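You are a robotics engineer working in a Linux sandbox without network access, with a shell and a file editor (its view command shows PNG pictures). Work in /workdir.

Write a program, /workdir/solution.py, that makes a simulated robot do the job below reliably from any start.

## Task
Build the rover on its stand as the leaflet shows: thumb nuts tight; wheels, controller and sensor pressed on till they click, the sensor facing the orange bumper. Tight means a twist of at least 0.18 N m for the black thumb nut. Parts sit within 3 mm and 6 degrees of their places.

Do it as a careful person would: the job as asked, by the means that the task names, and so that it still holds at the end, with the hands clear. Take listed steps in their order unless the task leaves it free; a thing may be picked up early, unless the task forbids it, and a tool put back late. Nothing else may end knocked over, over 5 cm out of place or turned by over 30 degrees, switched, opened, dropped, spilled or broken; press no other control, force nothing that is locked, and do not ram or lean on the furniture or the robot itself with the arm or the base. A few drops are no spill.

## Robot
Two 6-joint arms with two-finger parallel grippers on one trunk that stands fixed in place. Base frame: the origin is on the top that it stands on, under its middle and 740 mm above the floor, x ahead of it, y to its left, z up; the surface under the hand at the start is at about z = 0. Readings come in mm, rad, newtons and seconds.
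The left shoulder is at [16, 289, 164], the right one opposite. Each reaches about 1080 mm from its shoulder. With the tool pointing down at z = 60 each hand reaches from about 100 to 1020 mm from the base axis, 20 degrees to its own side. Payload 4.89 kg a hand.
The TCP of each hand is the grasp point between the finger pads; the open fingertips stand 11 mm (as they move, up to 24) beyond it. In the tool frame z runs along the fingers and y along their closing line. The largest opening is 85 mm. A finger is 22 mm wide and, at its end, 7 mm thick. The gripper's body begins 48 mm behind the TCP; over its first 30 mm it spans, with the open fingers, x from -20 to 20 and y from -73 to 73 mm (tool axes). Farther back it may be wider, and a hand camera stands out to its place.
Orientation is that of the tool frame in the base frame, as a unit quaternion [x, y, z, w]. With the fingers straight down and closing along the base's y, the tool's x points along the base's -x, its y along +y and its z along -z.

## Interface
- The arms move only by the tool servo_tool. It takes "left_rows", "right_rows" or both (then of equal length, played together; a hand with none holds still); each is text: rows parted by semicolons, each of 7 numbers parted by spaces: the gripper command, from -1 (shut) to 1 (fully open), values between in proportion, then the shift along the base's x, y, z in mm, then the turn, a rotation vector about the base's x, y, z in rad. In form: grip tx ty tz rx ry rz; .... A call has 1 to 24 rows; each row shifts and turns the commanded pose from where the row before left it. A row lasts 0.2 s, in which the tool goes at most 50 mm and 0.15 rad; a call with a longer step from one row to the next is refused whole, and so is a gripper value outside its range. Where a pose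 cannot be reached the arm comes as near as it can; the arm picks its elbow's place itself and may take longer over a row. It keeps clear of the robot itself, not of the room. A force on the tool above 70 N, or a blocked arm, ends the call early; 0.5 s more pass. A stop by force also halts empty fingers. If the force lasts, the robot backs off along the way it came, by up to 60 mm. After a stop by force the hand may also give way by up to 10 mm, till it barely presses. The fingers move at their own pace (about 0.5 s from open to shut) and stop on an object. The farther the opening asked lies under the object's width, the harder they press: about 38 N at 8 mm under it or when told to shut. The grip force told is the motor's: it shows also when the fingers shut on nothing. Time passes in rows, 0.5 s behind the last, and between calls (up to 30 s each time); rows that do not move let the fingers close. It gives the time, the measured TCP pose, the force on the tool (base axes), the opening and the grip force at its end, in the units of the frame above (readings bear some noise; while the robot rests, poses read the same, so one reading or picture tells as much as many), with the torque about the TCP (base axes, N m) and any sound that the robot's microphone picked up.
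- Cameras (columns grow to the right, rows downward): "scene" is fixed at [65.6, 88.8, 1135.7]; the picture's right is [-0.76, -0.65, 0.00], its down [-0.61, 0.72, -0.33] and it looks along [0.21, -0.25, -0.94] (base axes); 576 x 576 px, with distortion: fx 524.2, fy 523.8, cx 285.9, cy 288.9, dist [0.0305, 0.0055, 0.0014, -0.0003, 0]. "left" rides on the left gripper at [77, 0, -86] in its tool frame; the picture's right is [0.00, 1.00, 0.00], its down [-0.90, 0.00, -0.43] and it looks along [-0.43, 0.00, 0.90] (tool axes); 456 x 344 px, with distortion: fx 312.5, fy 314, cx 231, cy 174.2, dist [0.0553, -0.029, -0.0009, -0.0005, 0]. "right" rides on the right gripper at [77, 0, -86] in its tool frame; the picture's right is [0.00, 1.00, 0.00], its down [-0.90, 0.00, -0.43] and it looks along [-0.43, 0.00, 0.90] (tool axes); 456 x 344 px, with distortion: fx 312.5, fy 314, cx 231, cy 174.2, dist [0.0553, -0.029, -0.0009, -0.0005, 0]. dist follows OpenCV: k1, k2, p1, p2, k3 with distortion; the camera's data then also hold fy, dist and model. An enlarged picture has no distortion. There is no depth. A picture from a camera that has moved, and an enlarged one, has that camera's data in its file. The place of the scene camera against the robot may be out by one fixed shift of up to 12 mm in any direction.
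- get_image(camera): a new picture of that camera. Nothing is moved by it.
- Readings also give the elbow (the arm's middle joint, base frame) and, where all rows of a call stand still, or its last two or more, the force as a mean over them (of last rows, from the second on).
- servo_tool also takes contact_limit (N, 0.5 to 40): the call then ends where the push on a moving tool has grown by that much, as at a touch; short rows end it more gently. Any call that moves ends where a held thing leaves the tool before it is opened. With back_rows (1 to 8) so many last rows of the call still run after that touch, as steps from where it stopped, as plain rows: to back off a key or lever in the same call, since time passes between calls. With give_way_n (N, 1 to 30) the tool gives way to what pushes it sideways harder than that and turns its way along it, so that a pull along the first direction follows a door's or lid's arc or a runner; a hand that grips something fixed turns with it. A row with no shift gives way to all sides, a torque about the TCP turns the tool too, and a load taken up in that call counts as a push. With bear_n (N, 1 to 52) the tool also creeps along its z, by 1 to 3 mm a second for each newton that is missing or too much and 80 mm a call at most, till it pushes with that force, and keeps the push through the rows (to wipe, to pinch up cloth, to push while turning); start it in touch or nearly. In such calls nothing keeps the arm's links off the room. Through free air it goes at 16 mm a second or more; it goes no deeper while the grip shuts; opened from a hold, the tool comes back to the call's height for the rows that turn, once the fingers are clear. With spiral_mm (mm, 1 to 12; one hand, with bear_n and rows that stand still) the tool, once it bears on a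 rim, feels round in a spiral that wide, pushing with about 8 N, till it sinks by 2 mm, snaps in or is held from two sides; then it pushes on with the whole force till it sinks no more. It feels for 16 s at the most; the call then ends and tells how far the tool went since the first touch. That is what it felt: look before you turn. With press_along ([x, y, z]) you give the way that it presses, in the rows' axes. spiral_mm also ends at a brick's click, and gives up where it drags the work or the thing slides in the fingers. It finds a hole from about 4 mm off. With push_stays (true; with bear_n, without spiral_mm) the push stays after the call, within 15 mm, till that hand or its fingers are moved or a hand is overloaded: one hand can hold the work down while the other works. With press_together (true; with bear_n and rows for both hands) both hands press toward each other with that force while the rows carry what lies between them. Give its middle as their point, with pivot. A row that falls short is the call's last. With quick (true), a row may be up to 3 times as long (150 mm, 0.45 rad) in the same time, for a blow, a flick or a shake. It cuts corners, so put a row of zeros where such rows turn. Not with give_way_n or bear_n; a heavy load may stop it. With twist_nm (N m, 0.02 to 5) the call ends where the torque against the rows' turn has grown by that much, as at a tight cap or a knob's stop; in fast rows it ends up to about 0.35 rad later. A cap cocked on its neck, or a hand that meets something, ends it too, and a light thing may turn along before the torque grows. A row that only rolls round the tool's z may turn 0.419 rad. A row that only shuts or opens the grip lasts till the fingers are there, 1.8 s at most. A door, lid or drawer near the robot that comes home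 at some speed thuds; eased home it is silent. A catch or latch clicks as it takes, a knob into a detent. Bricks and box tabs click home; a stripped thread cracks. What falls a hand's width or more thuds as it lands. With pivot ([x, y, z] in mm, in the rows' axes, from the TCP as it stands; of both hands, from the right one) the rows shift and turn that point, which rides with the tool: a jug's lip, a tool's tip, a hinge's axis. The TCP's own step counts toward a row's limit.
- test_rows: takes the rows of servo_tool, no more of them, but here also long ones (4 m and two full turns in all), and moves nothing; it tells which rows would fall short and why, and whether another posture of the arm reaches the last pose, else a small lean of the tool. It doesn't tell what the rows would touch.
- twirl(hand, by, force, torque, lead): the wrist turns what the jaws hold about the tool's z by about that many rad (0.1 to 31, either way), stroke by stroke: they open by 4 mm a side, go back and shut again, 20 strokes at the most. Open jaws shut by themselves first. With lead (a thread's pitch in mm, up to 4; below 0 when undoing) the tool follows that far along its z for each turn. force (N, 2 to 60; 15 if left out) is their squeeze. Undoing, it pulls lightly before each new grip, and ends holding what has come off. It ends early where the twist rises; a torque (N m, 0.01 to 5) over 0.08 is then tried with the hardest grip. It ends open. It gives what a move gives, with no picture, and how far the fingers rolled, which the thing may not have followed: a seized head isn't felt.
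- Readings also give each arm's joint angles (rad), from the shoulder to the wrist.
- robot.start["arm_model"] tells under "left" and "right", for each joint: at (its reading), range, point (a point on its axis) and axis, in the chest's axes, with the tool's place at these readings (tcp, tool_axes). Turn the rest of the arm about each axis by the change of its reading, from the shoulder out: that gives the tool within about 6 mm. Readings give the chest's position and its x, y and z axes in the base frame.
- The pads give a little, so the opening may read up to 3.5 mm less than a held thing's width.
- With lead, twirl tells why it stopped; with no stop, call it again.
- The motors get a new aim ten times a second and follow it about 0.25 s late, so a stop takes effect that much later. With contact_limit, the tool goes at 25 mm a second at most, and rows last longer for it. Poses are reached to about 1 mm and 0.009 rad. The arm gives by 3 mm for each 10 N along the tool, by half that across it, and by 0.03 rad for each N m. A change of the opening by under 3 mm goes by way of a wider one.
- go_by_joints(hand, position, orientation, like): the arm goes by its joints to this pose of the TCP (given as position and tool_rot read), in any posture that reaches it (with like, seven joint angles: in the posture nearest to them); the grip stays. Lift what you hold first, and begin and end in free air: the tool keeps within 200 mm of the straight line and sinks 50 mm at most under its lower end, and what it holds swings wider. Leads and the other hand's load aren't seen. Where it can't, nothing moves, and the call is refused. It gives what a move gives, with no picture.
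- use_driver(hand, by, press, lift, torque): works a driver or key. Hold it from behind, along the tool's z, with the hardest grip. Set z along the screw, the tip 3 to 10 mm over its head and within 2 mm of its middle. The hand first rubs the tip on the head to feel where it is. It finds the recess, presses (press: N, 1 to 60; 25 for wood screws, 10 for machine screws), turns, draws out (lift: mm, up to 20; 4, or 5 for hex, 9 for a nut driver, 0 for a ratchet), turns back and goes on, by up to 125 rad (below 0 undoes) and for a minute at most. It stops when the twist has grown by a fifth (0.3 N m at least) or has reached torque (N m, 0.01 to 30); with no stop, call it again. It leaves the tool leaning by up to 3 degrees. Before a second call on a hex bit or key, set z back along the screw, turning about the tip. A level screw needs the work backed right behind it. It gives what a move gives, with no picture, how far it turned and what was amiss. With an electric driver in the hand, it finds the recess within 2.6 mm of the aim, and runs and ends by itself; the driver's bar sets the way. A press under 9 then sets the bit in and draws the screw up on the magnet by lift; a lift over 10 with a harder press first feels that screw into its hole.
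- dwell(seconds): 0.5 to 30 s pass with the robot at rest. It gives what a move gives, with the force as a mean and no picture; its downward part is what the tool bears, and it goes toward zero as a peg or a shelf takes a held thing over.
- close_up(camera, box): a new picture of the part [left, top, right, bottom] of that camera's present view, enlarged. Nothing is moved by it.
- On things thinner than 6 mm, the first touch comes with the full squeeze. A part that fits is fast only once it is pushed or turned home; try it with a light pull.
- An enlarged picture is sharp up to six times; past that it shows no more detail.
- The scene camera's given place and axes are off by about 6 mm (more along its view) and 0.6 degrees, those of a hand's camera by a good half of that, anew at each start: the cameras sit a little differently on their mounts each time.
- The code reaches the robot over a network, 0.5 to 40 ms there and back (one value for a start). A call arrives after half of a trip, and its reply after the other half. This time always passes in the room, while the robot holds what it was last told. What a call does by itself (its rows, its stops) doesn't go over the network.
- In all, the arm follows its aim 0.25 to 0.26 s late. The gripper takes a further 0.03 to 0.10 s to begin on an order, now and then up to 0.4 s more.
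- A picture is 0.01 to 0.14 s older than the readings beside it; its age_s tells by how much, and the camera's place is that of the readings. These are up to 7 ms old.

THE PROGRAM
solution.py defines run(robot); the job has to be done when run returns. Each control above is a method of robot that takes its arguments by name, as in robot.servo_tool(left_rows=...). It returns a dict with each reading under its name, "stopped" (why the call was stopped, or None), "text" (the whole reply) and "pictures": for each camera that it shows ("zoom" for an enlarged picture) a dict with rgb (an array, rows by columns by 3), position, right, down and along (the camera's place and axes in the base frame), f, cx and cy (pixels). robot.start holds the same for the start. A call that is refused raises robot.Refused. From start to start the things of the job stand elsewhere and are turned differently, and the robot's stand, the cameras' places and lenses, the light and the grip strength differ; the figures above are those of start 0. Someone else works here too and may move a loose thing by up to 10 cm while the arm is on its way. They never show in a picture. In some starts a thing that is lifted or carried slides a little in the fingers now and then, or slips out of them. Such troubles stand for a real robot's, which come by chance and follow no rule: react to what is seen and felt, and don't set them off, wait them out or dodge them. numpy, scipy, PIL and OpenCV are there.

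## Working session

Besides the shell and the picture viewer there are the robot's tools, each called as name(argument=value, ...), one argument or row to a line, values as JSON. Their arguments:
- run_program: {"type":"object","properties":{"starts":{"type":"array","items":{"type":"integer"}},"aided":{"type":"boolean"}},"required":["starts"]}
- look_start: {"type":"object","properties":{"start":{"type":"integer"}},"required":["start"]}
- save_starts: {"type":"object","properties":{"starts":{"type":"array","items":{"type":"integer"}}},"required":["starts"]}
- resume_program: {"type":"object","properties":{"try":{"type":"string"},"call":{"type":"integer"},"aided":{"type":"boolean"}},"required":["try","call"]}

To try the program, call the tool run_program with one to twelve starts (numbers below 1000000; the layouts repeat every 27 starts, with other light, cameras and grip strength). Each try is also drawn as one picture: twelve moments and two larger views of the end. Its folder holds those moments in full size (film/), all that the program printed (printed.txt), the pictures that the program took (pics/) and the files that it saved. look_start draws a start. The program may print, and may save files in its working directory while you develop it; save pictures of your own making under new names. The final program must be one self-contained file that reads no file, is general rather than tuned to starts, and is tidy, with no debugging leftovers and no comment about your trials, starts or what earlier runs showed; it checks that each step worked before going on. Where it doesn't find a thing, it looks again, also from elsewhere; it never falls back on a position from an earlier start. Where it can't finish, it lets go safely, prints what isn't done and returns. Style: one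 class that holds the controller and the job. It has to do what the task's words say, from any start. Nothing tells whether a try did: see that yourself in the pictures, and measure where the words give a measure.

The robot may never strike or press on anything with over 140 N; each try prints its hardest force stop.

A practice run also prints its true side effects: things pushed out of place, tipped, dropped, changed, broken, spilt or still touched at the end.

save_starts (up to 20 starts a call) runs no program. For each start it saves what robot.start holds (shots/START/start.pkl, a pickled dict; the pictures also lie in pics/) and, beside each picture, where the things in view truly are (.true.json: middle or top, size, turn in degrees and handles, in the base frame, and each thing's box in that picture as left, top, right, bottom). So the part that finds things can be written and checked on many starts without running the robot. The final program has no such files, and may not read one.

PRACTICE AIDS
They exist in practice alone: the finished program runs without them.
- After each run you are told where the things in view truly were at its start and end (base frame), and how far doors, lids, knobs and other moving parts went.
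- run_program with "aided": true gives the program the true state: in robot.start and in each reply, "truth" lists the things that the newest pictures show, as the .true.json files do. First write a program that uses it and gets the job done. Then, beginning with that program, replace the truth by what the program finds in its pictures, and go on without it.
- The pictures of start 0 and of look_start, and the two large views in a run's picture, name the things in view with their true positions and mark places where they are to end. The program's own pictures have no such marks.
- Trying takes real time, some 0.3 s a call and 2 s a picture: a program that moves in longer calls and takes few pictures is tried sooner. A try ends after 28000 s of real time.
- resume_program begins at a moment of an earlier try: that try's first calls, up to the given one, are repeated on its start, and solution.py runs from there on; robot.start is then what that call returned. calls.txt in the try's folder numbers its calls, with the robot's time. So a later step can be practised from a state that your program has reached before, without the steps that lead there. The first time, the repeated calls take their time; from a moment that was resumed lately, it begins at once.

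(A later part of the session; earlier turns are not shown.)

run_program(
  starts=[0,2,3,6,7,8,10,11],
  aided=true,
)

```text
start 0: the program ran to its end; ended at 68 s after 78 calls; force stops 0; side effects: none; picture: runs/010_start0/film.png
truly, at the start (base frame, mm): yellow gear motor middle [240.0, 36.0, 11.0], turned 24.0 degrees; yellow gear motor middle [128.0, 111.0, 11.0], turned -149.0 degrees; yellow gear motor middle [218.0, -186.0, 11.0], turned -9.0 degrees; yellow gear motor middle [328.0, -260.0, 11.0], turned -166.0 degrees; blue battery pack middle [439.0, 60.0, 10.0], turned -171.0 degrees; wooden deck middle [397.0, -385.0, 26.0], turned -77.0 degrees; white spacer middle [402.0, 179.0, 12.0], turned -129.0 degrees; white spacer middle [224.0, 206.0, 12.0], turned 14.0 degrees; white spacer middle [479.0, 172.0, 12.0], turned -176.0 degrees; white spacer middle [344.0, 394.0, 12.0], turned 92.0 degrees; rover wheel middle [119.0, 230.0, 34.0], turned 3.0 degrees; rover wheel middle [165.0, -316.0, 34.0], turned 14.0 degrees; rover wheel middle [179.0, -374.0, 34.0], turned -166.0 degrees; black thumb nut middle [170.0, -64.0, 9.0], turned 168.0 degrees; black thumb nut middle [243.0, -446.0, 9.0], turned 146.0 degrees; black thumb nut middle [430.0, -194.0, 9.0], turned -100.0 degrees
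truly, at the end (base frame, mm): yellow gear motor middle [240.0, 36.0, 11.0], turned 24.0 degrees; yellow gear motor middle [128.0, 111.0, 11.0], turned -149.0 degrees; yellow gear motor middle [218.0, -186.0, 11.0], turned -9.0 degrees; yellow gear motor middle [328.0, -260.0, 11.0], turned -166.0 degrees; blue battery pack middle [439.0, 60.0, 10.0], turned -171.0 degrees; wooden deck middle [397.0, -385.0, 26.0], turned -77.0 degrees; white spacer middle [402.0, 179.0, 12.0], turned -129.0 degrees; white spacer middle [224.0, 206.0, 12.0], turned 14.0 degrees; white spacer middle [479.0, 172.0, 12.0], turned -176.0 degrees; white spacer middle [344.0, 394.0, 12.0], turned 92.0 degrees; rover wheel middle [165.0, -316.0, 34.0], turned 14.0 degrees; black thumb nut middle [170.0, -64.0, 9.0], turned 168.0 degrees; black thumb nut middle [430.0, -194.0, 9.0], turned -100.0 degrees; black thumb nut middle [375.0, -205.0, 9.0], turned 174.0 degrees; green controller middle [295.0, 237.0, 9.0], turned -123.0 degrees; distance sensor middle [245.0, 119.0, 14.0], turned -81.0 degrees

start 2: the program ran to its end; ended at 68 s after 78 calls; force stops 0; side effects: none; picture: runs/010_start2/film.png
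truly, at the start (base frame, mm): yellow gear motor middle [302.0, 17.0, 11.0], turned -11.0 degrees; yellow gear motor middle [212.0, 55.0, 11.0], turned 149.0 degrees; yellow gear motor middle [181.0, -191.0, 11.0], turned -1.0 degrees; blue battery pack middle [442.0, -66.0, 10.0], turned -79.0 degrees; wooden deck middle [436.0, -480.0, 26.0], turned -95.0 degrees; white spacer middle [151.0, -65.0, 12.0], turned 120.0 degrees; white spacer middle [355.0, -259.0, 12.0], turned 34.0 degrees; white spacer middle [157.0, -20.0, 12.0], turned 108.0 degrees; white spacer middle [354.0, 284.0, 12.0], turned -160.0 degrees; rover wheel middle [111.0, 86.0, 34.0], turned 20.0 degrees; rover wheel middle [90.0, 143.0, 34.0], turned -160.0 degrees; rover wheel middle [215.0, -472.0, 34.0], turned 176.0 degrees; black thumb nut middle [426.0, -322.0, 9.0], turned 35.0 degrees; black thumb nut middle [481.0, -132.0, 9.0], turned -82.0 degrees; black thumb nut middle [449.0, -220.0, 9.0], turned 29.0 degrees; black thumb nut middle [255.0, -229.0, 9.0], turned -75.0 degrees
truly, at the end (base frame, mm): yellow gear motor middle [302.0, 17.0, 11.0], turned -11.0 degrees; yellow gear motor middle [212.0, 55.0, 11.0], turned 149.0 degrees; yellow gear motor middle [181.0, -191.0, 11.0], turned -1.0 degrees; blue battery pack middle [442.0, -66.0, 10.0], turned -79.0 degrees; wooden deck middle [436.0, -480.0, 26.0], turned -95.0 degrees; white spacer middle [151.0, -65.0, 12.0], turned 120.0 degrees; white spacer middle [355.0, -259.0, 12.0], turned 34.0 degrees; white spacer middle [157.0, -20.0, 12.0], turned 108.0 degrees; white spacer middle [354.0, 284.0, 12.0], turned -160.0 degrees; rover wheel middle [111.0, 86.0, 34.0], turned 20.0 degrees; rover wheel middle [90.0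, 143.0, 34.0], turned -160.0 degrees; black thumb nut middle [426.0, -322.0, 9.0], turned 35.0 degrees; black thumb nut middle [481.0, -132.0, 9.0], turned -82.0 degrees; black thumb nut middle [449.0, -220.0, 9.0], turned 29.0 degrees; green controller middle [362.0, 122.0, 9.0], turned -103.0 degrees; distance sensor middle [504.0, 229.0, 14.0], turned 135.0 degrees

start 3: the program ran to its end; ended at 67 s after 78 calls; force stops 0; side effects: none; picture: runs/010_start3/film.png
truly, at the start (base frame, mm): yellow gear motor middle [159.0, 37.0, 11.0], turned -36.0 degrees; yellow gear motor middle [271.0, 44.0, 11.0], turned -151.0 degrees; yellow gear motor middle [128.0, -126.0, 11.0], turned 31.0 degrees; yellow gear motor middle [357.0, -147.0, 11.0], turned -156.0 degrees; blue battery pack middle [403.0, 290.0, 10.0], turned -30.0 degrees; wooden deck middle [422.0, -356.0, 26.0], turned 15.0 degrees; white spacer middle [260.0, 391.0, 12.0], turned 70.0 degrees; white spacer middle [182.0, 232.0, 12.0], turned 94.0 degrees; white spacer middle [378.0, 95.0, 12.0], turned -137.0 degrees; white spacer middle [415.0, 151.0, 12.0], turned 60.0 degrees; rover wheel middle [315.0, 145.0, 34.0], turned -4.0 degrees; rover wheel middle [319.0, 205.0, 34.0], turned 176.0 degrees; rover wheel middle [277.0, -325.0, 34.0], turned -22.0 degrees; rover wheel middle [254.0, -381.0, 34.0], turned 158.0 degrees; black thumb nut middle [108.0, -222.0, 9.0], turned 24.0 degrees; black thumb nut middle [483.0, -179.0, 9.0], turned -103.0 degrees
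truly, at the end (base frame, mm): yellow gear motor middle [159.0, 37.0, 11.0], turned -36.0 degrees; yellow gear motor middle [271.0, 44.0, 11.0], turned -151.0 degrees; yellow gear motor middle [128.0, -126.0, 11.0], turned 31.0 degrees; yellow gear motor middle [357.0, -147.0, 11.0], turned -156.0 degrees; blue battery pack middle [403.0, 290.0, 10.0], turned -30.0 degrees; wooden deck middle [422.0, -356.0, 26.0], turned 15.0 degrees; white spacer middle [260.0, 391.0, 12.0], turned 70.0 degrees; white spacer middle [182.0, 232.0, 12.0], turned 94.0 degrees; white spacer middle [378.0, 95.0, 12.0], turned -137.0 degrees; white spacer middle [415.0, 151.0, 12.0], turned 60.0 degrees; rover wheel middle [315.0, 145.0, 34.0], turned -4.0 degrees; rover wheel middle [319.0, 205.0, 34.0], turned 176.0 degrees; rover wheel middle [277.0, -325.0, 34.0], turned -22.0 degrees; rover wheel middle [254.0, -381.0, 34.0], turned 158.0 degrees; black thumb nut middle [483.0, -179.0, 9.0], turned -103.0 degrees; black thumb nut middle [442.0, -129.0, 9.0], turned 37.0 degrees

start 6: the program ran to its end; ended at 67 s after 78 calls; force stops 0; side effects: none; picture: runs/010_start6/film.png
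truly, at the start (base frame, mm): yellow gear motor middle [309.0, 87.0, 11.0], turned -24.0 degrees; yellow gear motor middle [170.0, 82.0, 11.0], turned -156.0 degrees; yellow gear motor middle [227.0, -182.0, 11.0], turned 27.0 degrees; yellow gear motor middle [135.0, -143.0, 11.0], turned -179.0 degrees; blue battery pack middle [36.0, -109.0, 10.0], turned 24.0 degrees; wooden deck middle [345.0, -439.0, 26.0], turned -87.0 degrees; white spacer middle [501.0, 204.0, 12.0], turned 4.0 degrees; white spacer middle [361.0, -107.0, 12.0], turned 11.0 degrees; white spacer middle [382.0, 247.0, 12.0], turned -59.0 degrees; white spacer middle [112.0, -20.0, 12.0], turned -80.0 degrees; rover wheel middle [112.0, 211.0, 34.0], turned 16.0 degrees; rover wheel middle [96.0, 269.0, 34.0], turned -164.0 degrees; rover wheel middle [38.0, -293.0, 29.0], turned -180.0 degrees; black thumb nut middle [351.0, -322.0, 9.0], turned 175.0 degrees; black thumb nut middle [382.0, -167.0, 9.0], turned -124.0 degrees; black thumb nut middle [283.0, -262.0, 9.0], turned -125.0 degrees
truly, at the end (base frame, mm): yellow gear motor middle [309.0, 87.0, 11.0], turned -24.0 degrees; yellow gear motor middle [170.0, 82.0, 11.0], turned -156.0 degrees; yellow gear motor middle [227.0, -182.0, 11.0], turned 27.0 degrees; yellow gear motor middle [135.0, -143.0, 11.0], turned -179.0 degrees; blue battery pack middle [36.0, -109.0, 10.0], turned 24.0 degrees; wooden deck middle [345.0, -439.0, 26.0], turned -87.0 degrees; white spacer middle [501.0, 204.0, 12.0], turned 4.0 degrees; white spacer middle [361.0, -107.0, 12.0], turned 11.0 degrees; white spacer middle [382.0, 247.0, 12.0], turned -59.0 degrees; white spacer middle [112.0, -20.0, 12.0], turned -80.0 degrees; rover wheel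 middle [112.0, 211.0, 34.0], turned 16.0 degrees; rover wheel middle [96.0, 269.0, 34.0], turned -164.0 degrees; rover wheel middle [54.0, -258.0, 34.0], turned -17.0 degrees; rover wheel middle [38.0, -293.0, 29.0], turned -180.0 degrees; black thumb nut middle [351.0, -322.0, 9.0], turned 175.0 degrees; black thumb nut middle [382.0, -167.0, 9.0], turned -124.0 degrees

start 7: the program ran to its end; ended at 67 s after 78 calls; force stops 0; side effects: none; picture: runs/010_start7/film.png
truly, at the start (base frame, mm): yellow gear motor middle [139.0, -38.0, 11.0], turned 34.0 degrees; yellow gear motor middle [139.0, 115.0, 11.0], turned -154.0 degrees; yellow gear motor middle [213.0, -143.0, 11.0], turned 17.0 degrees; yellow gear motor middle [252.0, -262.0, 11.0], turned 176.0 degrees; blue battery pack middle [309.0, 368.0, 10.0], turned -32.0 degrees; wooden deck middle [436.0, -386.0, 26.0], turned -71.0 degrees; white spacer middle [78.0, -20.0, 12.0], turned 88.0 degrees; white spacer middle [439.0, 203.0, 12.0], turned -19.0 degrees; white spacer middle [378.0, 257.0, 12.0], turned -143.0 degrees; white spacer middle [242.0, 182.0, 12.0], turned 27.0 degrees; rover wheel middle [193.0, 274.0, 34.0], turned 16.0 degrees; rover wheel middle [176.0, 331.0, 34.0], turned -164.0 degrees; rover wheel middle [140.0, -256.0, 34.0], turned -1.0 degrees; rover wheel middle [140.0, -316.0, 34.0], turned 179.0 degrees; black thumb nut middle [417.0, -258.0, 9.0], turned -64.0 degrees; black thumb nut middle [253.0, -424.0, 9.0], turned -100.0 degrees
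truly, at the end (base frame, mm): yellow gear motor middle [139.0, -38.0, 11.0], turned 34.0 degrees; yellow gear motor middle [139.0, 115.0, 11.0], turned -154.0 degrees; yellow gear motor middle [213.0, -143.0, 11.0], turned 17.0 degrees; yellow gear motor middle [252.0, -262.0, 11.0], turned 176.0 degrees; blue battery pack middle [309.0, 368.0, 10.0], turned -32.0 degrees; wooden deck middle [436.0, -386.0, 26.0], turned -71.0 degrees; white spacer middle [78.0, -20.0, 12.0], turned 88.0 degrees; white spacer middle [439.0, 203.0, 12.0], turned -19.0 degrees; white spacer middle [378.0, 257.0, 12.0], turned -143.0 degrees; white spacer middle [242.0, 182.0, 12.0], turned 27.0 degrees; rover wheel middle [140.0, -256.0, 34.0], turned -1.0 degrees; rover wheel middle [140.0, -316.0, 34.0], turned 179.0 degrees; black thumb nut middle [417.0, -258.0, 9.0], turned -64.0 degrees; black thumb nut middle [377.0, -151.0, 9.0], turned 152.0 degrees; black thumb nut middle [451.0, -34.0, 9.0], turned 52.0 degrees; green controller middle [440.0, 43.0, 9.0], turned 66.0 degrees

start 8: the program ran to its end; ended at 70 s after 78 calls; force stops 0; side effects: none; picture: runs/010_start8/film.png
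truly, at the start (base frame, mm): yellow gear motor middle [144.0, 46.0, 11.0], turned 23.0 degrees; yellow gear motor middle [258.0, -81.0, 11.0], turned -27.0 degrees; yellow gear motor middle [356.0, -52.0, 11.0], turned 148.0 degrees; blue battery pack middle [343.0, 412.0, 10.0], turned -25.0 degrees; wooden deck middle [431.0, -338.0, 26.0], turned -94.0 degrees; white spacer middle [359.0, 335.0, 12.0], turned -94.0 degrees; white spacer middle [424.0, 43.0, 12.0], turned -167.0 degrees; white spacer middle [93.0, 204.0, 12.0], turned 57.0 degrees; white spacer middle [122.0, 109.0, 12.0], turned 30.0 degrees; rover wheel middle [232.0, 402.0, 34.0], turned 167.0 degrees; rover wheel middle [76.0, -211.0, 34.0], turned 37.0 degrees; rover wheel middle [112.0, -259.0, 34.0], turned -143.0 degrees; black thumb nut middle [475.0, -6.0, 9.0], turned -86.0 degrees; black thumb nut middle [356.0, -184.0, 9.0], turned 166.0 degrees; black thumb nut middle [372.0, 149.0, 9.0], turned -159.0 degrees; black thumb nut middle [484.0, -173.0, 9.0], turned 39.0 degrees
truly, at the end (base frame, mm): yellow gear motor middle [144.0, 46.0, 11.0], turned 23.0 degrees; yellow gear motor middle [246.0, 173.0, 11.0], turned 169.0 degrees; yellow gear motor middle [258.0, -81.0, 11.0], turned -27.0 degrees; yellow gear motor middle [356.0, -52.0, 11.0], turned 148.0 degrees; blue battery pack middle [343.0, 412.0, 10.0], turned -25.0 degrees; wooden deck middle [431.0, -338.0, 26.0], turned -94.0 degrees; white spacer middle [359.0, 335.0, 12.0], turned -94.0 degrees; white spacer middle [424.0, 43.0, 12.0], turned -167.0 degrees; rover wheel middle [232.0, 402.0, 34.0], turned 167.0 degrees; rover wheel middle [76.0, -211.0, 34.0], turned 37.0 degrees; rover wheel middle [112.0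, -259.0, 34.0], turned -143.0 degrees; black thumb nut middle [475.0, -6.0, 9.0], turned -86.0 degrees; black thumb nut middle [356.0, -184.0, 9.0], turned 166.0 degrees; black thumb nut middle [372.0, 149.0, 9.0], turned -159.0 degrees; black thumb nut middle [484.0, -173.0, 9.0], turned 39.0 degrees; green controller middle [457.0, 166.0, 9.0], turned -113.0 degrees

start 10: the program ran to its end; ended at 68 s after 78 calls; force stops 0; side effects: none; picture: runs/010_start10/film.png
truly, at the start (base frame, mm): yellow gear motor middle [274.0, 88.0, 11.0], turned -7.0 degrees; yellow gear motor middle [154.0, 129.0, 11.0], turned 152.0 degrees; yellow gear motor middle [318.0, -206.0, 11.0], turned -22.0 degrees; yellow gear motor middle [182.0, -164.0, 11.0], turned -176.0 degrees; blue battery pack middle [143.0, 311.0, 10.0], turned -139.0 degrees; wooden deck middle [423.0, -379.0, 26.0], turned 90.0 degrees; white spacer middle [171.0, 32.0, 12.0], turned 93.0 degrees; white spacer middle [459.0, 223.0, 12.0], turned -46.0 degrees; white spacer middle [238.0, 284.0, 12.0], turned 113.0 degrees; white spacer middle [435.0, 257.0, 12.0], turned 93.0 degrees; rover wheel middle [333.0, 189.0, 34.0], turned 13.0 degrees; rover wheel middle [319.0, 247.0, 34.0], turned -167.0 degrees; rover wheel middle [232.0, -388.0, 34.0], turned 32.0 degrees; rover wheel middle [264.0, -439.0, 34.0], turned -148.0 degrees; black thumb nut middle [231.0, -215.0, 9.0], turned 35.0 degrees; black thumb nut middle [406.0, -67.0, 9.0], turned -56.0 degrees
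truly, at the end (base frame, mm): yellow gear motor middle [274.0, 88.0, 11.0], turned -7.0 degrees; yellow gear motor middle [154.0, 129.0, 11.0], turned 152.0 degrees; yellow gear motor middle [318.0, -206.0, 11.0], turned -22.0 degrees; yellow gear motor middle [182.0, -164.0, 11.0], turned -176.0 degrees; blue battery pack middle [143.0, 311.0, 10.0], turned -139.0 degrees; wooden deck middle [423.0, -379.0, 26.0], turned 90.0 degrees; white spacer middle [171.0, 32.0, 12.0], turned 93.0 degrees; white spacer middle [459.0, 223.0, 12.0], turned -46.0 degrees; white spacer middle [238.0, 284.0, 12.0], turned 113.0 degrees; white spacer middle [435.0, 257.0, 12.0], turned 93.0 degrees; rover wheel middle [333.0, 189.0, 34.0], turned 13.0 degrees; rover wheel middle [319.0, 247.0, 34.0], turned -167.0 degrees; rover wheel middle [232.0, -388.0, 34.0], turned 32.0 degrees; rover wheel middle [264.0, -439.0, 34.0], turned -148.0 degrees; black thumb nut middle [231.0, -215.0, 9.0], turned 35.0 degrees; black thumb nut middle [406.0, -67.0, 9.0], turned -56.0 degrees

start 11: the program ran to its end; ended at 68 s after 78 calls; force stops 0; side effects: none; picture: runs/010_start11/film.png
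truly, at the start (base frame, mm): yellow gear motor middle [323.0, 223.0, 11.0], turned -34.0 degrees; yellow gear motor middle [235.0, 216.0, 11.0], turned 160.0 degrees; yellow gear motor middle [172.0, -15.0, 11.0], turned -7.0 degrees; yellow gear motor middle [226.0, -154.0, 11.0], turned -161.0 degrees; blue battery pack middle [96.0, 181.0, 10.0], turned -155.0 degrees; wooden deck middle [521.0, -268.0, 26.0], turned 98.0 degrees; white spacer middle [432.0, -124.0, 12.0], turned 62.0 degrees; white spacer middle [338.0, -146.0, 12.0], turned 48.0 degrees; white spacer middle [345.0, 383.0, 12.0], turned -81.0 degrees; white spacer middle [428.0, 141.0, 12.0], turned -157.0 degrees; rover wheel middle [257.0, 360.0, 34.0], turned 31.0 degrees; rover wheel middle [226.0, 411.0, 34.0], turned -149.0 degrees; rover wheel middle [98.0, -189.0, 34.0], turned 1.0 degrees; rover wheel middle [99.0, -249.0, 34.0], turned -179.0 degrees; black thumb nut middle [277.0, 153.0, 9.0], turned -63.0 degrees; black thumb nut middle [453.0, 33.0, 9.0], turned 137.0 degrees
truly, at the end (base frame, mm): yellow gear motor middle [323.0, 223.0, 11.0], turned -34.0 degrees; yellow gear motor middle [235.0, 216.0, 11.0], turned 160.0 degrees; yellow gear motor middle [172.0, -15.0, 11.0], turned -7.0 degrees; yellow gear motor middle [226.0, -154.0, 11.0], turned -161.0 degrees; blue battery pack middle [96.0, 181.0, 10.0], turned -155.0 degrees; wooden deck middle [521.0, -268.0, 26.0], turned 98.0 degrees; white spacer middle [432.0, -124.0, 12.0], turned 62.0 degrees; white spacer middle [338.0, -146.0, 12.0], turned 48.0 degrees; white spacer middle [428.0, 141.0, 12.0], turned -157.0 degrees; rover wheel middle [98.0, -189.0, 34.0], turned 1.0 degrees; rover wheel middle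 [99.0, -249.0, 34.0], turned -179.0 degrees; black thumb nut middle [277.0, 153.0, 9.0], turned -63.0 degrees; black thumb nut middle [453.0, 33.0, 9.0], turned 137.0 degrees; black thumb nut middle [271.0, -245.0, 9.0], turned 160.0 degrees; black thumb nut middle [150.0, -354.0, 9.0], turned -87.0 degrees; green controller middle [440.0, -22.0, 9.0], turned -1.0 degrees
```

```bash
ls /workdir/runs
```

```text
002_start1
003_start1
004_start1
005_start1
006_start1
007_start1
008_start1
009_start1
010_start0
010_start10
010_start11
010_start2
010_start3
010_start6
010_start7
010_start8
```

```bash
cd /workdir && ls && cat geo.py && cat eng.py && cat xlib.py && cat solution.py && cat mont.py
```

```text
__pycache__
ba.py
dims1.py
dims2.py
dims3.py
eng.py
geo.py
mont.py
pics
runs
shots
solution.py
start0
tmp
xcal.py
xlib.py
import numpy as np, cv2, pickle
from scipy.spatial.transform import Rotation as Rot
from scipy.optimize import least_squares
from scipy import ndimage as ndi
from mont import mont
np.set_printoptions(precision=2,suppress=True,linewidth=200)
def cam(p,cal=None):
    R=np.array([p['right'],p['down'],p['along']]).T
    R=Rot.from_matrix(R).as_matrix(); c=np.array(p['position'],float)
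    if cal is not None:
        c=c+R@cal[:3]; R=R@Rot.from_rotvec(cal[3:6]/1000).as_matrix()
    f=p['f']*(1+(cal[6]/1000 if cal is not None and len(cal)>6 else 0))
    return c,R,f,p['cx']-0.5,p['cy']-0.5
def proj(C,P):
    c,R,f,cx,cy=C; q=(np.asarray(P,float)-c)@R
    return np.stack([cx+f*q[...,0]/q[...,2],cy+f*q[...,1]/q[...,2]],-1)
def ray(C,uv):
    c,R,f,cx,cy=C; uv=np.asarray(uv,float)
    d=np.stack([(uv[...,0]-cx)/f,(uv[...,1]-cy)/f,np.ones(uv.shape[:-1])],-1)@R.T
    return d/np.linalg.norm(d,axis=-1,keepdims=True)
def onz(C,uv,z):
    d=ray(C,uv); return C[0]+d*((z-C[0][2])/d[...,2])[...,None]
def T(x,y,z,yaw):
    M=np.eye(4); M[:3,:3]=Rot.from_euler('z',yaw,degrees=True).as_matrix(); M[:3,3]=x,y,z; return M
def app(M,P): return np.asarray(P,float)@M[:3,:3].T+M[:3,3]
def ortho(p,C,M,xr,yr,z,s,grid=10,axes=(0,1)):
    xs=np.arange(xr[0],xr[1],1/s); ys=np.arange(yr[1],yr[0],-1/s)
    X,Y=np.meshgrid(xs,ys); P=np.full(X.shape+(3,),float(z)); P[...,axes[0]]=X; P[...,axes[1]]=Y
    uv=proj(C,app(M,P)).astype(np.float32)
    im=cv2.remap(p['rgb'][:,:,::-1],uv[...,0],uv[...,1],cv2.INTER_CUBIC)
    if grid:
        o=im.copy()
        for x in range(int(np.ceil(xr[0]/grid))*grid,int(xr[1]),grid):
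            u=int(round((x-xr[0])*s)); cv2.line(o,(u,0),(u,im.shape[0]),(255,255,0),1); cv2.putText(im,str(x),(u+1,10),0,0.35,(0,255,255),1);cv2.putText(o,str(x),(u+1,10),0,0.35,(0,255,255),1)
        for y in range(int(np.ceil(yr[0]/grid))*grid,int(yr[1]),grid):
            v=int(round((yr[1]-y)*s)); cv2.line(o,(0,v),(im.shape[1],v),(255,255,0),1); cv2.putText(im,str(y),(0,v-1),0,0.35,(0,255,255),1);cv2.putText(o,str(y),(0,v-1),0,0.35,(0,255,255),1)
        im=cv2.addWeighted(im,0.75,o,0.25,0)
    return im
def tri(Cs,uvs):
    A=np.zeros((3,3));b=np.zeros(3)
    for C,uv in zip(Cs,uvs):
        d=ray(C,uv);N=np.eye(3)-np.outer(d,d);A+=N;b+=N@C[0]
    return np.linalg.solve(A,b)
from geo import *
from collections import namedtuple
Solid=namedtuple('Solid','round frame half bevel paint')
AX={'z':np.eye(3),'x':np.array([[0,0,1],[1,0,0],[0,1,0.]]),'y':np.array([[0,1,0],[0,0,1],[1,0,0.]])}
def frame(p=(0,0,0),R=np.eye(3)):
    M=np.eye(4); M[:3,:3]=R; M[:3,3]=p; return M
def box(c,size,paint,bevel=0.): return Solid(False,frame(c),np.array(size,float)/2,bevel,paint)
def rod(c,axis,d,l,paint,bevel=0.): return Solid(True,frame(c,AX[axis]),np.array([d,d,l],float)/2,bevel,paint)
def inv(M): return frame(-M[:3,:3].T@M[:3,3],M[:3,:3].T)
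def unit(v): return v/np.maximum(np.linalg.norm(v,axis=-1,keepdims=True),1e-12)
def outline(s,eye,gap):
    e=app(inv(s.frame),eye); h=np.maximum(s.half-s.bevel,0); P=[];D=[];O=[]
    if s.round:
        a=np.linspace(0,2*np.pi,max(16,int(6.3*h[0]/gap)),endpoint=False); c=np.c_[np.cos(a),np.sin(a),0*a]
        for z in(-1,1):
            k=c[(c@e>h[0])!=(z*e[2]>h[2])]
            P.append(k*h+(0,0,z*h[2]));D.append(np.cross((0,0,1),k));O.append(k+(0,0,z))
        rho=np.hypot(*e[:2]); n=int(2*h[2]/gap)
        if rho>h[0] and n:
            for z in(-1,1):
                b=np.arctan2(e[1],e[0])+z*np.arccos(h[0]/rho); k=np.array([np.cos(b),np.sin(b),0])
                P.append((k+np.outer((np.arange(n)*2+1)/n-1,(0,0,1)))*h);D.append(np.tile((0,0,1.),(n,1)));O.append(np.tile(k,(n,1)))
    else:
        for k in range(3):
            i,j=(k+1)%3,(k+2)%3; n=int(2*h[k]/gap)
            for a in(-1,1):
                for b in(-1,1):
                    if n and (a*e[i]>h[i])!=(b*e[j]>h[j]):
                        o=np.zeros(3);o[i]=a;o[j]=b; d=np.eye(3)[k]
                        P.append((o+np.outer((np.arange(n)*2+1)/n-1,d))*h);D.append(np.tile(d,(n,1)));O.append(np.tile(o,(n,1)))
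    if not P: return np.zeros((0,3)),np.zeros((0,3))
    P,D,O=map(np.concatenate,(P,D,O)); N=unit(np.cross(D,P-e)); N*=np.where((N*O).sum(1)<0,-1,1)[:,None]
    return P,N
def hit(s,eye,dirs):
    Mi=inv(s.frame); e=app(Mi,eye); d=dirs@Mi[:3,:3].T; h=s.half-0.3*s.bevel
    d=np.where(abs(d)<1e-9,1e-9,d); a=(-h-e)/d; b=(h-e)/d; near=np.minimum(a,b); far=np.maximum(a,b)
    if s.round:
        A=d[:,0]**2+d[:,1]**2; B=d[:,:2]@e[:2]; disc=B*B-A*(e[:2]@e[:2]-h[0]**2); r=np.sqrt(np.maximum(disc,0))
        n=np.maximum((-B-r)/A,near[:,2]); f=np.where(disc>0,np.minimum((-B+r)/A,far[:,2]),-1)
    else: n=near.max(1); f=far.min(1)
    return np.where((n<=f)&(n>0),n,np.inf)
def samples(model,eye,gap):
    out=[]
    for i,s in enumerate(model):
        P,N=outline(s,eye,gap)
        out.append((np.full(len(P),i),P/np.maximum(s.half-s.bevel,1e-6),N,app(s.frame,P+s.bevel*N),N@s.frame[:3,:3].T))
    I,U,Nl,P,N=map(np.concatenate,zip(*out))
    v=P+0.15*N-eye; dist=np.linalg.norm(v,axis=1)
    H=np.array([hit(s,eye,v/dist[:,None]) for s in model]); H[I,np.arange(len(I))]=np.inf
    ok=H.min(0)>dist-0.3; back=np.where(np.isfinite(H.min(0)),H.argmin(0),-1)
    ok&=np.array([model[i].paint is not None and (b<0 or model[b].paint!=model[i].paint) for i,b in zip(I,back)],bool)
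    return I[ok],U[ok],Nl[ok],P[ok],N[ok]
def search(img,C,P,N,rng):
    uv=proj(C,P); n=proj(C,P+N)-uv; sc=np.linalg.norm(n,axis=1); n/=sc[:,None]
    R=max(2,rng*np.median(sc)); ts=np.arange(-R-3,R+3.01,0.5)
    g=(uv[:,None]+ts[None,:,None]*n[:,None]).astype(np.float32)
    pr=cv2.remap(img,g[...,0],g[...,1],cv2.INTER_LINEAR,borderMode=cv2.BORDER_CONSTANT,borderValue=(np.nan,)*3)
    ok=np.isfinite(pr).all((1,2)); pr=np.nan_to_num(pr)
    G=np.linalg.norm(ndi.gaussian_filter1d(pr,1.6,axis=1,order=1),axis=2)
    S=G/(ndi.gaussian_filter1d(pr.mean(2),4,axis=1)+20)*np.exp(-0.5*(ts/R)**2)
    peak=(G>=np.roll(G,1,1))&(G>=np.roll(G,-1,1))&(abs(ts)<R)
    i=np.clip((S*peak).argmax(1),1,len(ts)-2); r=np.arange(len(i)); a,b,c=G[r,i-1],G[r,i],G[r,i+1]
    t=ts[i]+0.25*(a-c)/np.minimum(a-2*b+c,-1e-9); ok&=(S*peak)[r,i]>0.02
    q=uv+np.nan_to_num(np.clip(t,-R,R))[:,None]*n
    Nm=unit(np.cross(ray(C,q+np.c_[-n[:,1],n[:,0]]),ray(C,q))); Nm*=np.sign((Nm*N).sum(1))[:,None]
    return ok,Nm,q
def draw(p,C,model,M,scale=2,rng=None):
    im=cv2.resize(p['rgb'][:,:,::-1],None,fx=scale,fy=scale,interpolation=cv2.INTER_CUBIC)
    im=(255*(im/255.)**0.7).astype(np.uint8)
    I,U,Nl,P,N=samples(model,app(inv(M),C[0]),np.linalg.norm(C[0]-M[:3,3])/C[2]*4)
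    for u in proj(C,app(M,P)): cv2.circle(im,tuple(np.round(((u+.5)*scale-.5)*8).astype(int).tolist()),6,(255,0,255),-1,cv2.LINE_AA,3)
    return im
def fitdims(views,make,par,pose,fixed=(),rngs=(4,3,2,1.2,0.8,0.6),posefn=None):
    """views: (picture, camera); pose: x y z yaw"""
    posefn=posefn or (lambda v:T(*v))
    keys=[k for k in par if k not in fixed]; pose=np.array(pose,float); pf=[i for i in range(len(pose)) if i not in fixed]
    x0=np.r_[pose[pf],[par[k] for k in keys]]; x=x0.copy()
    def un(x):
        q=pose.copy(); q[pf]=x[:len(pf)]; return q,dict(par,**dict(zip(keys,x[len(pf):])))
    for rng in rngs:
        q,pp=un(x); M=posefn(q); model=make(**pp); obs=[]
        for p,C in views:
            I,U,Nl,P,N=samples(model,app(inv(M),C[0]),max(1,np.linalg.norm(C[0]-M[:3,3])/C[2]*5))
            if not len(I): continue
            ok,Nm,_=search(p['rgb'].astype(np.float32),C,app(M,P),N@M[:3,:3].T,rng)
            obs.append((I[ok],U[ok],Nl[ok],Nm[ok],Nm[ok]@C[0]))
        I,U,Nl,Nm,d=map(np.concatenate,zip(*obs))
        def res(x):
            q,pp=un(x); M=posefn(q); P=np.zeros_like(U)
            for i,s in enumerate(make(**pp)):
                k=I==i; P[k]=app(M@s.frame,U[k]*np.maximum(s.half-s.bevel,0)+s.bevel*Nl[k])
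            return np.r_[(P*Nm).sum(1)-d,(x-x0)*0.03]
        r=least_squares(res,x,loss='cauchy',f_scale=rng/4,diff_step=None); x=r.x
    q,pp=un(x); print('pose',q,{k:round(float(v),2) for k,v in pp.items()},len(d),np.median(abs(r.fun)).round(3))
    return posefn(q),make(**pp)
import time, numpy as np, pickle
from scipy.spatial.transform import Rotation as Rot
np.set_printoptions(precision=2,suppress=True,linewidth=200)
def down(yaw, pitch=0.0):
    return Rot.from_euler('z',np.radians(yaw))*Rot.from_quat([0,1,0,0])*Rot.from_euler('y',np.radians(pitch))
CAM=np.array([77.,0,-86]); AL=np.array([-0.429,0,0.9033])
class X:
    def __init__(s,robot):
        s.robot=robot; s.r=robot.start; s.shots=[]; s.grip={'left':1,'right':1}
    def pose(s,h): return np.array(s.r[h+'_position']),Rot.from_quat(s.r[h+'_tool_rot'])
    def rows(s,h,d,w,n,**k):
        row='%g '%s.grip[h]+' '.join('%.5f'%v for v in np.r_[d/n,w/n])
        while n>0:
            s.r=s.robot.servo_tool(**{h+'_rows':';'.join([row]*min(n,24))},**k); n-=24
        return s.r
    def move(s,h,p,R,step=45,quiet=False,**k):
        p0,R0=s.pose(h)
        d=np.array(p)-p0; w=(R*R0.inv()).as_rotvec()
        n=int(max(1,np.ceil(np.linalg.norm(d)/step),np.ceil(np.linalg.norm(w)/0.14)))
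        r=s.rows(h,d,w,n,**k)
        p1,R1=s.pose(h)
        if not quiet or r['stopped']: print('move',h,np.array(p),n,r['stopped'],'err',p1-p,(R1*R.inv()).as_rotvec()*1000,'q',r[h+'_joint angles'])
        return r
    def dwell(s,t=0.5):
        s.r=s.robot.dwell(seconds=t); return s.r
    def look(s,h,target,dist,yaw,pitch=0):
        R=down(yaw,pitch)
        s.move(h,np.array(target)-R.apply(AL*dist+CAM),R,quiet=True); s.dwell()
    def pic(s,h,box=None,tag=''):
        r=s.robot.get_image(camera=h) if box is None else s.robot.close_up(camera=h,box=box)
        p=list(r['pictures'].values())[0]; p=dict(p,hand=h,tag=tag,read={k:v for k,v in s.r.items() if k not in('pictures','text','truth')})
        s.shots.append(p); return p
    def save(s): pickle.dump(s.shots,open('shots.pkl','wb'))
    def zoom(s,h,target,size,tag=''):
        p,R=s.pose(h); c=p+R.apply(CAM); Rc=R.as_matrix()@np.array([[0,1,0],[-0.9033,0,-0.429],[-0.429,0,0.9033]]).T
        q=(np.array(target)-c)@Rc; u=231+312.5*q[0]/q[2]; v=174+314*q[1]/q[2]; r=max(29,size/2*313/q[2])
        b=[int(max(0,u-r*1.32)),int(max(0,v-r)),int(min(456,u+r*1.32)),int(min(344,v+r))]
        return s.pic(h,b,tag)
import sys,os
sys.path.insert(0,'/workdir')
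from xlib import *
def run(robot):
    x=X(robot); truth=[]
    def park(h):
        s=1 if h=='left' else -1
        x.move(h,[360,s*600,340],down(s*45),quiet=True)
    def view(h,c,yaw,pitch,tag,tiles=True):
        R=down(yaw,pitch); x.move(h,np.array(c)-R.apply(CAM),R,quiet=True); x.dwell(0.5)
        x.pic(h,[0,0,456,344],tag)
        if tiles:
            for b in ([0,0,228,172],[228,0,456,172],[0,130,228,302],[228,130,456,302]): x.pic(h,b,'tile')
    for h in ('left','right'):
        p,R=x.pose(h); x.move(h,[min(p[0],480),p[1],360],R,quiet=True)
    for h,s in (('left',1),('right',-1)):
        park('right' if s>0 else 'left')
        view(h,[330,s*330,440],0,15,'survey')
        view(h,[250,s*150,440],0,20,'survey')
        view(h,[300,s*30,440],-s*80,20,'survey')
        view(h,[280,0,300],-s*60,20,'cal',0)
        view(h,[200,0,260],0,0,'cal',0)
        view(h,[380,s*60,280],-s*140,5,'cal',0)
        view(h,[300,s*160,210],-s*90,-20,'cal',0)
        view(h,[250,-s*90,290],s*50,10,'cal',0)
        park(h)
    x.save()
import sys, cv2, numpy as np
def mont(files, out, cols=2, h=None):
    ims=[cv2.imread(f) if isinstance(f,str) else f for f in files]
    if h: ims=[cv2.resize(i,(int(i.shape[1]*h/i.shape[0]),h),interpolation=cv2.INTER_AREA) for i in ims]
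    H=max(i.shape[0] for i in ims); W=max(i.shape[1] for i in ims)
    rows=(len(ims)+cols-1)//cols
    M=np.zeros((rows*H,cols*W,3),np.uint8)
    for k,i in enumerate(ims):
        M[k//cols*H:k//cols*H+i.shape[0],k%cols*W:k%cols*W+i.shape[1]]=i
    cv2.imwrite(out,M)
if __name__=='__main__':
    mont(sys.argv[4:],sys.argv[1],int(sys.argv[2]),int(sys.argv[3]) or None)
```

```bash
cd /workdir && cat ba.py && ls runs runs/010_start0 runs/010_start0/pics | head -80; ls shots/0 shots/0/pics; cat shots/0/pics/000_scene.true.json | head -c 3000
```

```text
from geo import *
def profiles(img,uv,n,ts):
    g=(uv[:,None,:]+ts[None,:,None]*n[:,None,:]).astype(np.float32)
    return cv2.remap(img,g[...,0],g[...,1],cv2.INTER_LINEAR,borderMode=cv2.BORDER_CONSTANT,borderValue=(np.nan,)*3)
def tracepts(g):
    P=[];D=[]
    for sx in(-1,1):
        for sy in(-1,1):
            for y in np.arange(8,47,3.): P.append((sx*g[0],sy*y,0));D.append((0,1,0))
            for x in np.arange(17,29,1.5): P.append((sx*x,sy*g[1],0));D.append((1,0,0))
    return np.array(P),np.array(D,float)
def edgepts(g):
    P=[];D=[]
    for sx in(-1,1):
        for sy in(-1,1):
            for x in list(np.arange(15,38,4.))+[66,70,74,87,90]: P.append((sx*x,sy*g[2],0));D.append((sy,0,0))
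    for y in np.arange(-56,57,4.): P.append((g[3],y,0));D.append((0,-1,0))
    return np.array(P),np.array(D,float)
def measure(p,C,M,g,rng):
    img=p['rgb'].astype(np.float32); out=[]
    for kind,(P,D) in enumerate((tracepts(g),edgepts(g))):
        W=app(M,P); uv=proj(C,W); t=proj(C,app(M,P+D))-uv; sc=C[2]/np.linalg.norm(W-C[0],axis=1).mean()
        t/=np.linalg.norm(t,axis=1)[:,None]; n=np.c_[t[:,1],-t[:,0]]
        ts=np.arange(-(rng+2)*sc,(rng+2)*sc,0.25)
        pr=profiles(img,uv,n,ts)
        ok=np.isfinite(pr).all((1,2)); pr=np.nan_to_num(pr)
        if kind==0:
            f=pr[...,0]-0.5*pr[...,2]
            f=ndi.gaussian_filter1d(f,0.6*sc*4,axis=1,mode='nearest'); i=f.argmax(1); 
            r=np.arange(len(i)); ok&=(pr[r,i,0]>1.15*pr[r,i,2]+5)|(pr[r,i,0]>240); ok&=f.max(1)>1.5*np.median(f,1)
        else:
            f=pr[...,1]-pr[...,0]
            f=ndi.gaussian_filter1d(f,3,axis=1,order=1,mode='nearest'); i=f.argmax(1); r=np.arange(len(i))
            ok&=f.max(1)>0.8
            out_n=np.c_[-D[:,1],D[:,0],D[:,2]]@M[:3,:3].T
            ok&=((C[0]-W)*out_n).sum(1)<0
        i=np.clip(i,1,len(ts)-2); a,b,c=f[r,i-1],f[r,i],f[r,i+1]
        d=ts[i]+0.25*0.5*(a-c)/np.minimum(a-2*b+c,-1e-9); ok&=abs(d)<rng*sc
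        out.append((ok,uv+d[:,None]*n,n,sc))
    return out
def solve(S,x0,free,verbose=True):
    x=np.array(x0,float)
    for rng in (3.5,2,1,0.8):
        obs=[measure(p,cam(p,x[:7]),T(*x[7:11]),x[11:],rng) for p in S]
        def res(y,split=False):
            z=x.copy(); z[free]=y; M=T(*z[7:11]); R=[]
            PP=[app(M,tracepts(z[11:])[0]),app(M,edgepts(z[11:])[0])]
            for p,o in zip(S,obs):
                C=cam(p,z[:7])
                R.append(np.concatenate([((proj(C,W[ok])-uv[ok])*n[ok]).sum(1)/sc for W,(ok,uv,n,sc) in zip(PP,o)]))
            return R if split else np.concatenate(R)
        r=least_squares(res,x[free],loss='cauchy',f_scale=rng/4); x[free]=r.x
        if verbose: print(x,len(r.fun),np.median(abs(r.fun)))
    return x,res(r.x,True)
if __name__=='__main__':
    S=pickle.load(open('runs/005_start1/shots.pkl','rb'))
    x,R=solve(S,[0]*7+[299,-54,45,0,4.7,50.7,65,100],[0,1,2,3,4,5,7,8,9,10,11,12,13,14])
    print([(len(r),round(float(np.median(abs(r))),2)) for r in R if len(r)>20])
    np.save('tmp/cal1.npy',x)
    x,R=solve(S,x,list(range(15)))
runs:
002_start1
003_start1
004_start1
005_start1
006_start1
007_start1
008_start1
009_start1
010_start0
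010_start10
010_start11
010_start2
010_start3
010_start6
010_start7
010_start8

runs/010_start0:
calls.txt
film
film.png
pics
printed.txt
shots.pkl
solution.py

runs/010_start0/pics:
000_left.json
000_left.png
000_right.json
000_right.png
000_scene.json
000_scene.png
007_zoom.json
007_zoom.png
008_zoom.json
008_zoom.png
009_zoom.json
009_zoom.png
010_zoom.json
010_zoom.png
011_zoom.json
011_zoom.png
014_zoom.json
014_zoom.png
015_zoom.json
015_zoom.png
016_zoom.json
016_zoom.png
017_zoom.json
017_zoom.png
018_zoom.json
018_zoom.png
022_zoom.json
022_zoom.png
023_zoom.json
023_zoom.png
024_zoom.json
024_zoom.png
025_zoom.json
025_zoom.png
026_zoom.json
026_zoom.png
029_zoom.json
029_zoom.png
033_zoom.json
033_zoom.png
037_zoom.json
037_zoom.png
040_zoom.json
040_zoom.png
044_zoom.json
044_zoom.png
050_zoom.json
050_zoom.png
051_zoom.json
051_zoom.png
052_zoom.json
052_zoom.png
shots/0:
pics
start.pkl

shots/0/pics:
000_left.json
000_left.png
000_left.true.json
000_right.json
000_right.png
000_right.true.json
000_scene.json
000_scene.png
000_scene.true.json
{"time_s": 0.0, "things": [{"name": "yellow gear motor", "centre": [240.0, 36.0, 11.0], "size": [63.0, 22.0, 30.0], "yaw": 24.0, "tilt": 90, "foot_top_z": [0.0, 22.0], "box": [217, 380, 248, 401]}, {"name": "yellow gear motor", "centre": [128.0, 111.0, 11.0], "size": [63.0, 22.0, 30.0], "yaw": -149.0, "tilt": 90, "foot_top_z": [0.0, 22.0], "box": [232, 445, 264, 461]}, {"name": "yellow gear motor", "centre": [218.0, -186.0, 11.0], "size": [63.0, 22.0, 30.0], "yaw": -9.0, "tilt": 90, "foot_top_z": [0.0, 22.0], "box": [293, 309, 318, 335]}, {"name": "yellow gear motor", "centre": [328.0, -260.0, 11.0], "size": [63.0, 22.0, 30.0], "yaw": -166.0, "tilt": 90, "foot_top_z": [0.0, 22.0], "box": [275, 258, 304, 278]}, {"name":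 "blue battery pack", "centre": [439.0, 60.0, 10.0], "size": [37.0, 68.0, 19.0], "yaw": -171.0, "tilt": 0, "foot_top_z": [0.0, 19.0], "box": [141, 322, 173, 356]}, {"name": "wooden deck", "centre": [397.0, -385.0, 26.0], "size": [130.0, 200.0, 52.0], "yaw": -77.0, "tilt": 0, "foot_top_z": [0.0, 52.0], "box": [254, 176, 351, 254]}, {"name": "white spacer", "centre": [402.0, 179.0, 12.0], "size": [15.0, 15.0, 23.0], "yaw": -129.0, "tilt": 0, "foot_top_z": [0.0, 23.0], "box": [124, 387, 134, 396]}, {"name": "white spacer", "centre": [224.0, 206.0, 12.0], "size": [15.0, 15.0, 23.0], "yaw": 14.0, "tilt": 0, "foot_top_z": [0.0, 23.0], "box": [176, 456, 185, 464]}, {"name": "white spacer", "centre": [479.0, 172.0, 12.0], "size": [15.0, 15.0, 23.0], "yaw": -176.0, "tilt": 0, "foot_top_z": [0.0, 23.0], "box": [101, 361, 111, 370]}, {"name": "white spacer", "centre": [344.0, 394.0, 12.0], "size": [15.0, 15.0, 23.0], "yaw": 92.0, "tilt": 0, "foot_top_z": [0.0, 23.0], "box": [63, 491, 75, 501]}, {"name": "rover wheel", "centre": [119.0, 230.0, 34.0], "size": [56.0, 55.0, 22.0], "yaw": 3.0, "tilt": 90, "foot_top_z": [6.0, 61.0], "box": [195, 495, 222, 522]}, {"name": "rover wheel", "centre": [165.0, -316.0, 34.0], "size": [56.0, 55.0, 22.0], "yaw": 14.0, "tilt": 90, "foot_top_z": [6.0, 61.0], "box": [351, 279, 372, 295]}, {"name": "rover wheel", "centre": [179.0, -374.0, 34.0], "size": [56.0, 55.0, 22.0], "yaw": -166.0, "tilt": 90, "foot_top_z": [6.0, 61.0], "box": [361, 257, 386, 276]}, {"name": "black thumb nut", "centre": [170.0, -64.0, 9.0], "size": [26.0, 26.0, 18.0], "yaw": 168.0, "tilt": 0, "foot_top_z": [0.0, 18.0], "box": [282, 370, 294, 383]}, {"name": "black thumb nut", "centre": [243.0, -446.0, 9.0], "size": [26.0, 26.0, 18.0], "yaw": 146.0, "tilt": 0, "foot_top_z": [0.0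, 18.0], "box": [363, 227, 375, 239]}, {"name": "black thumb nut", "centre": [430.0, -194.0, 9.0], "size": [26.0, 26.0, 18.0], "yaw": -100.0, "tilt": 0, "foot_top_z": [0.0, 18.0], "box": [233, 254, 244, 266]}]}
```

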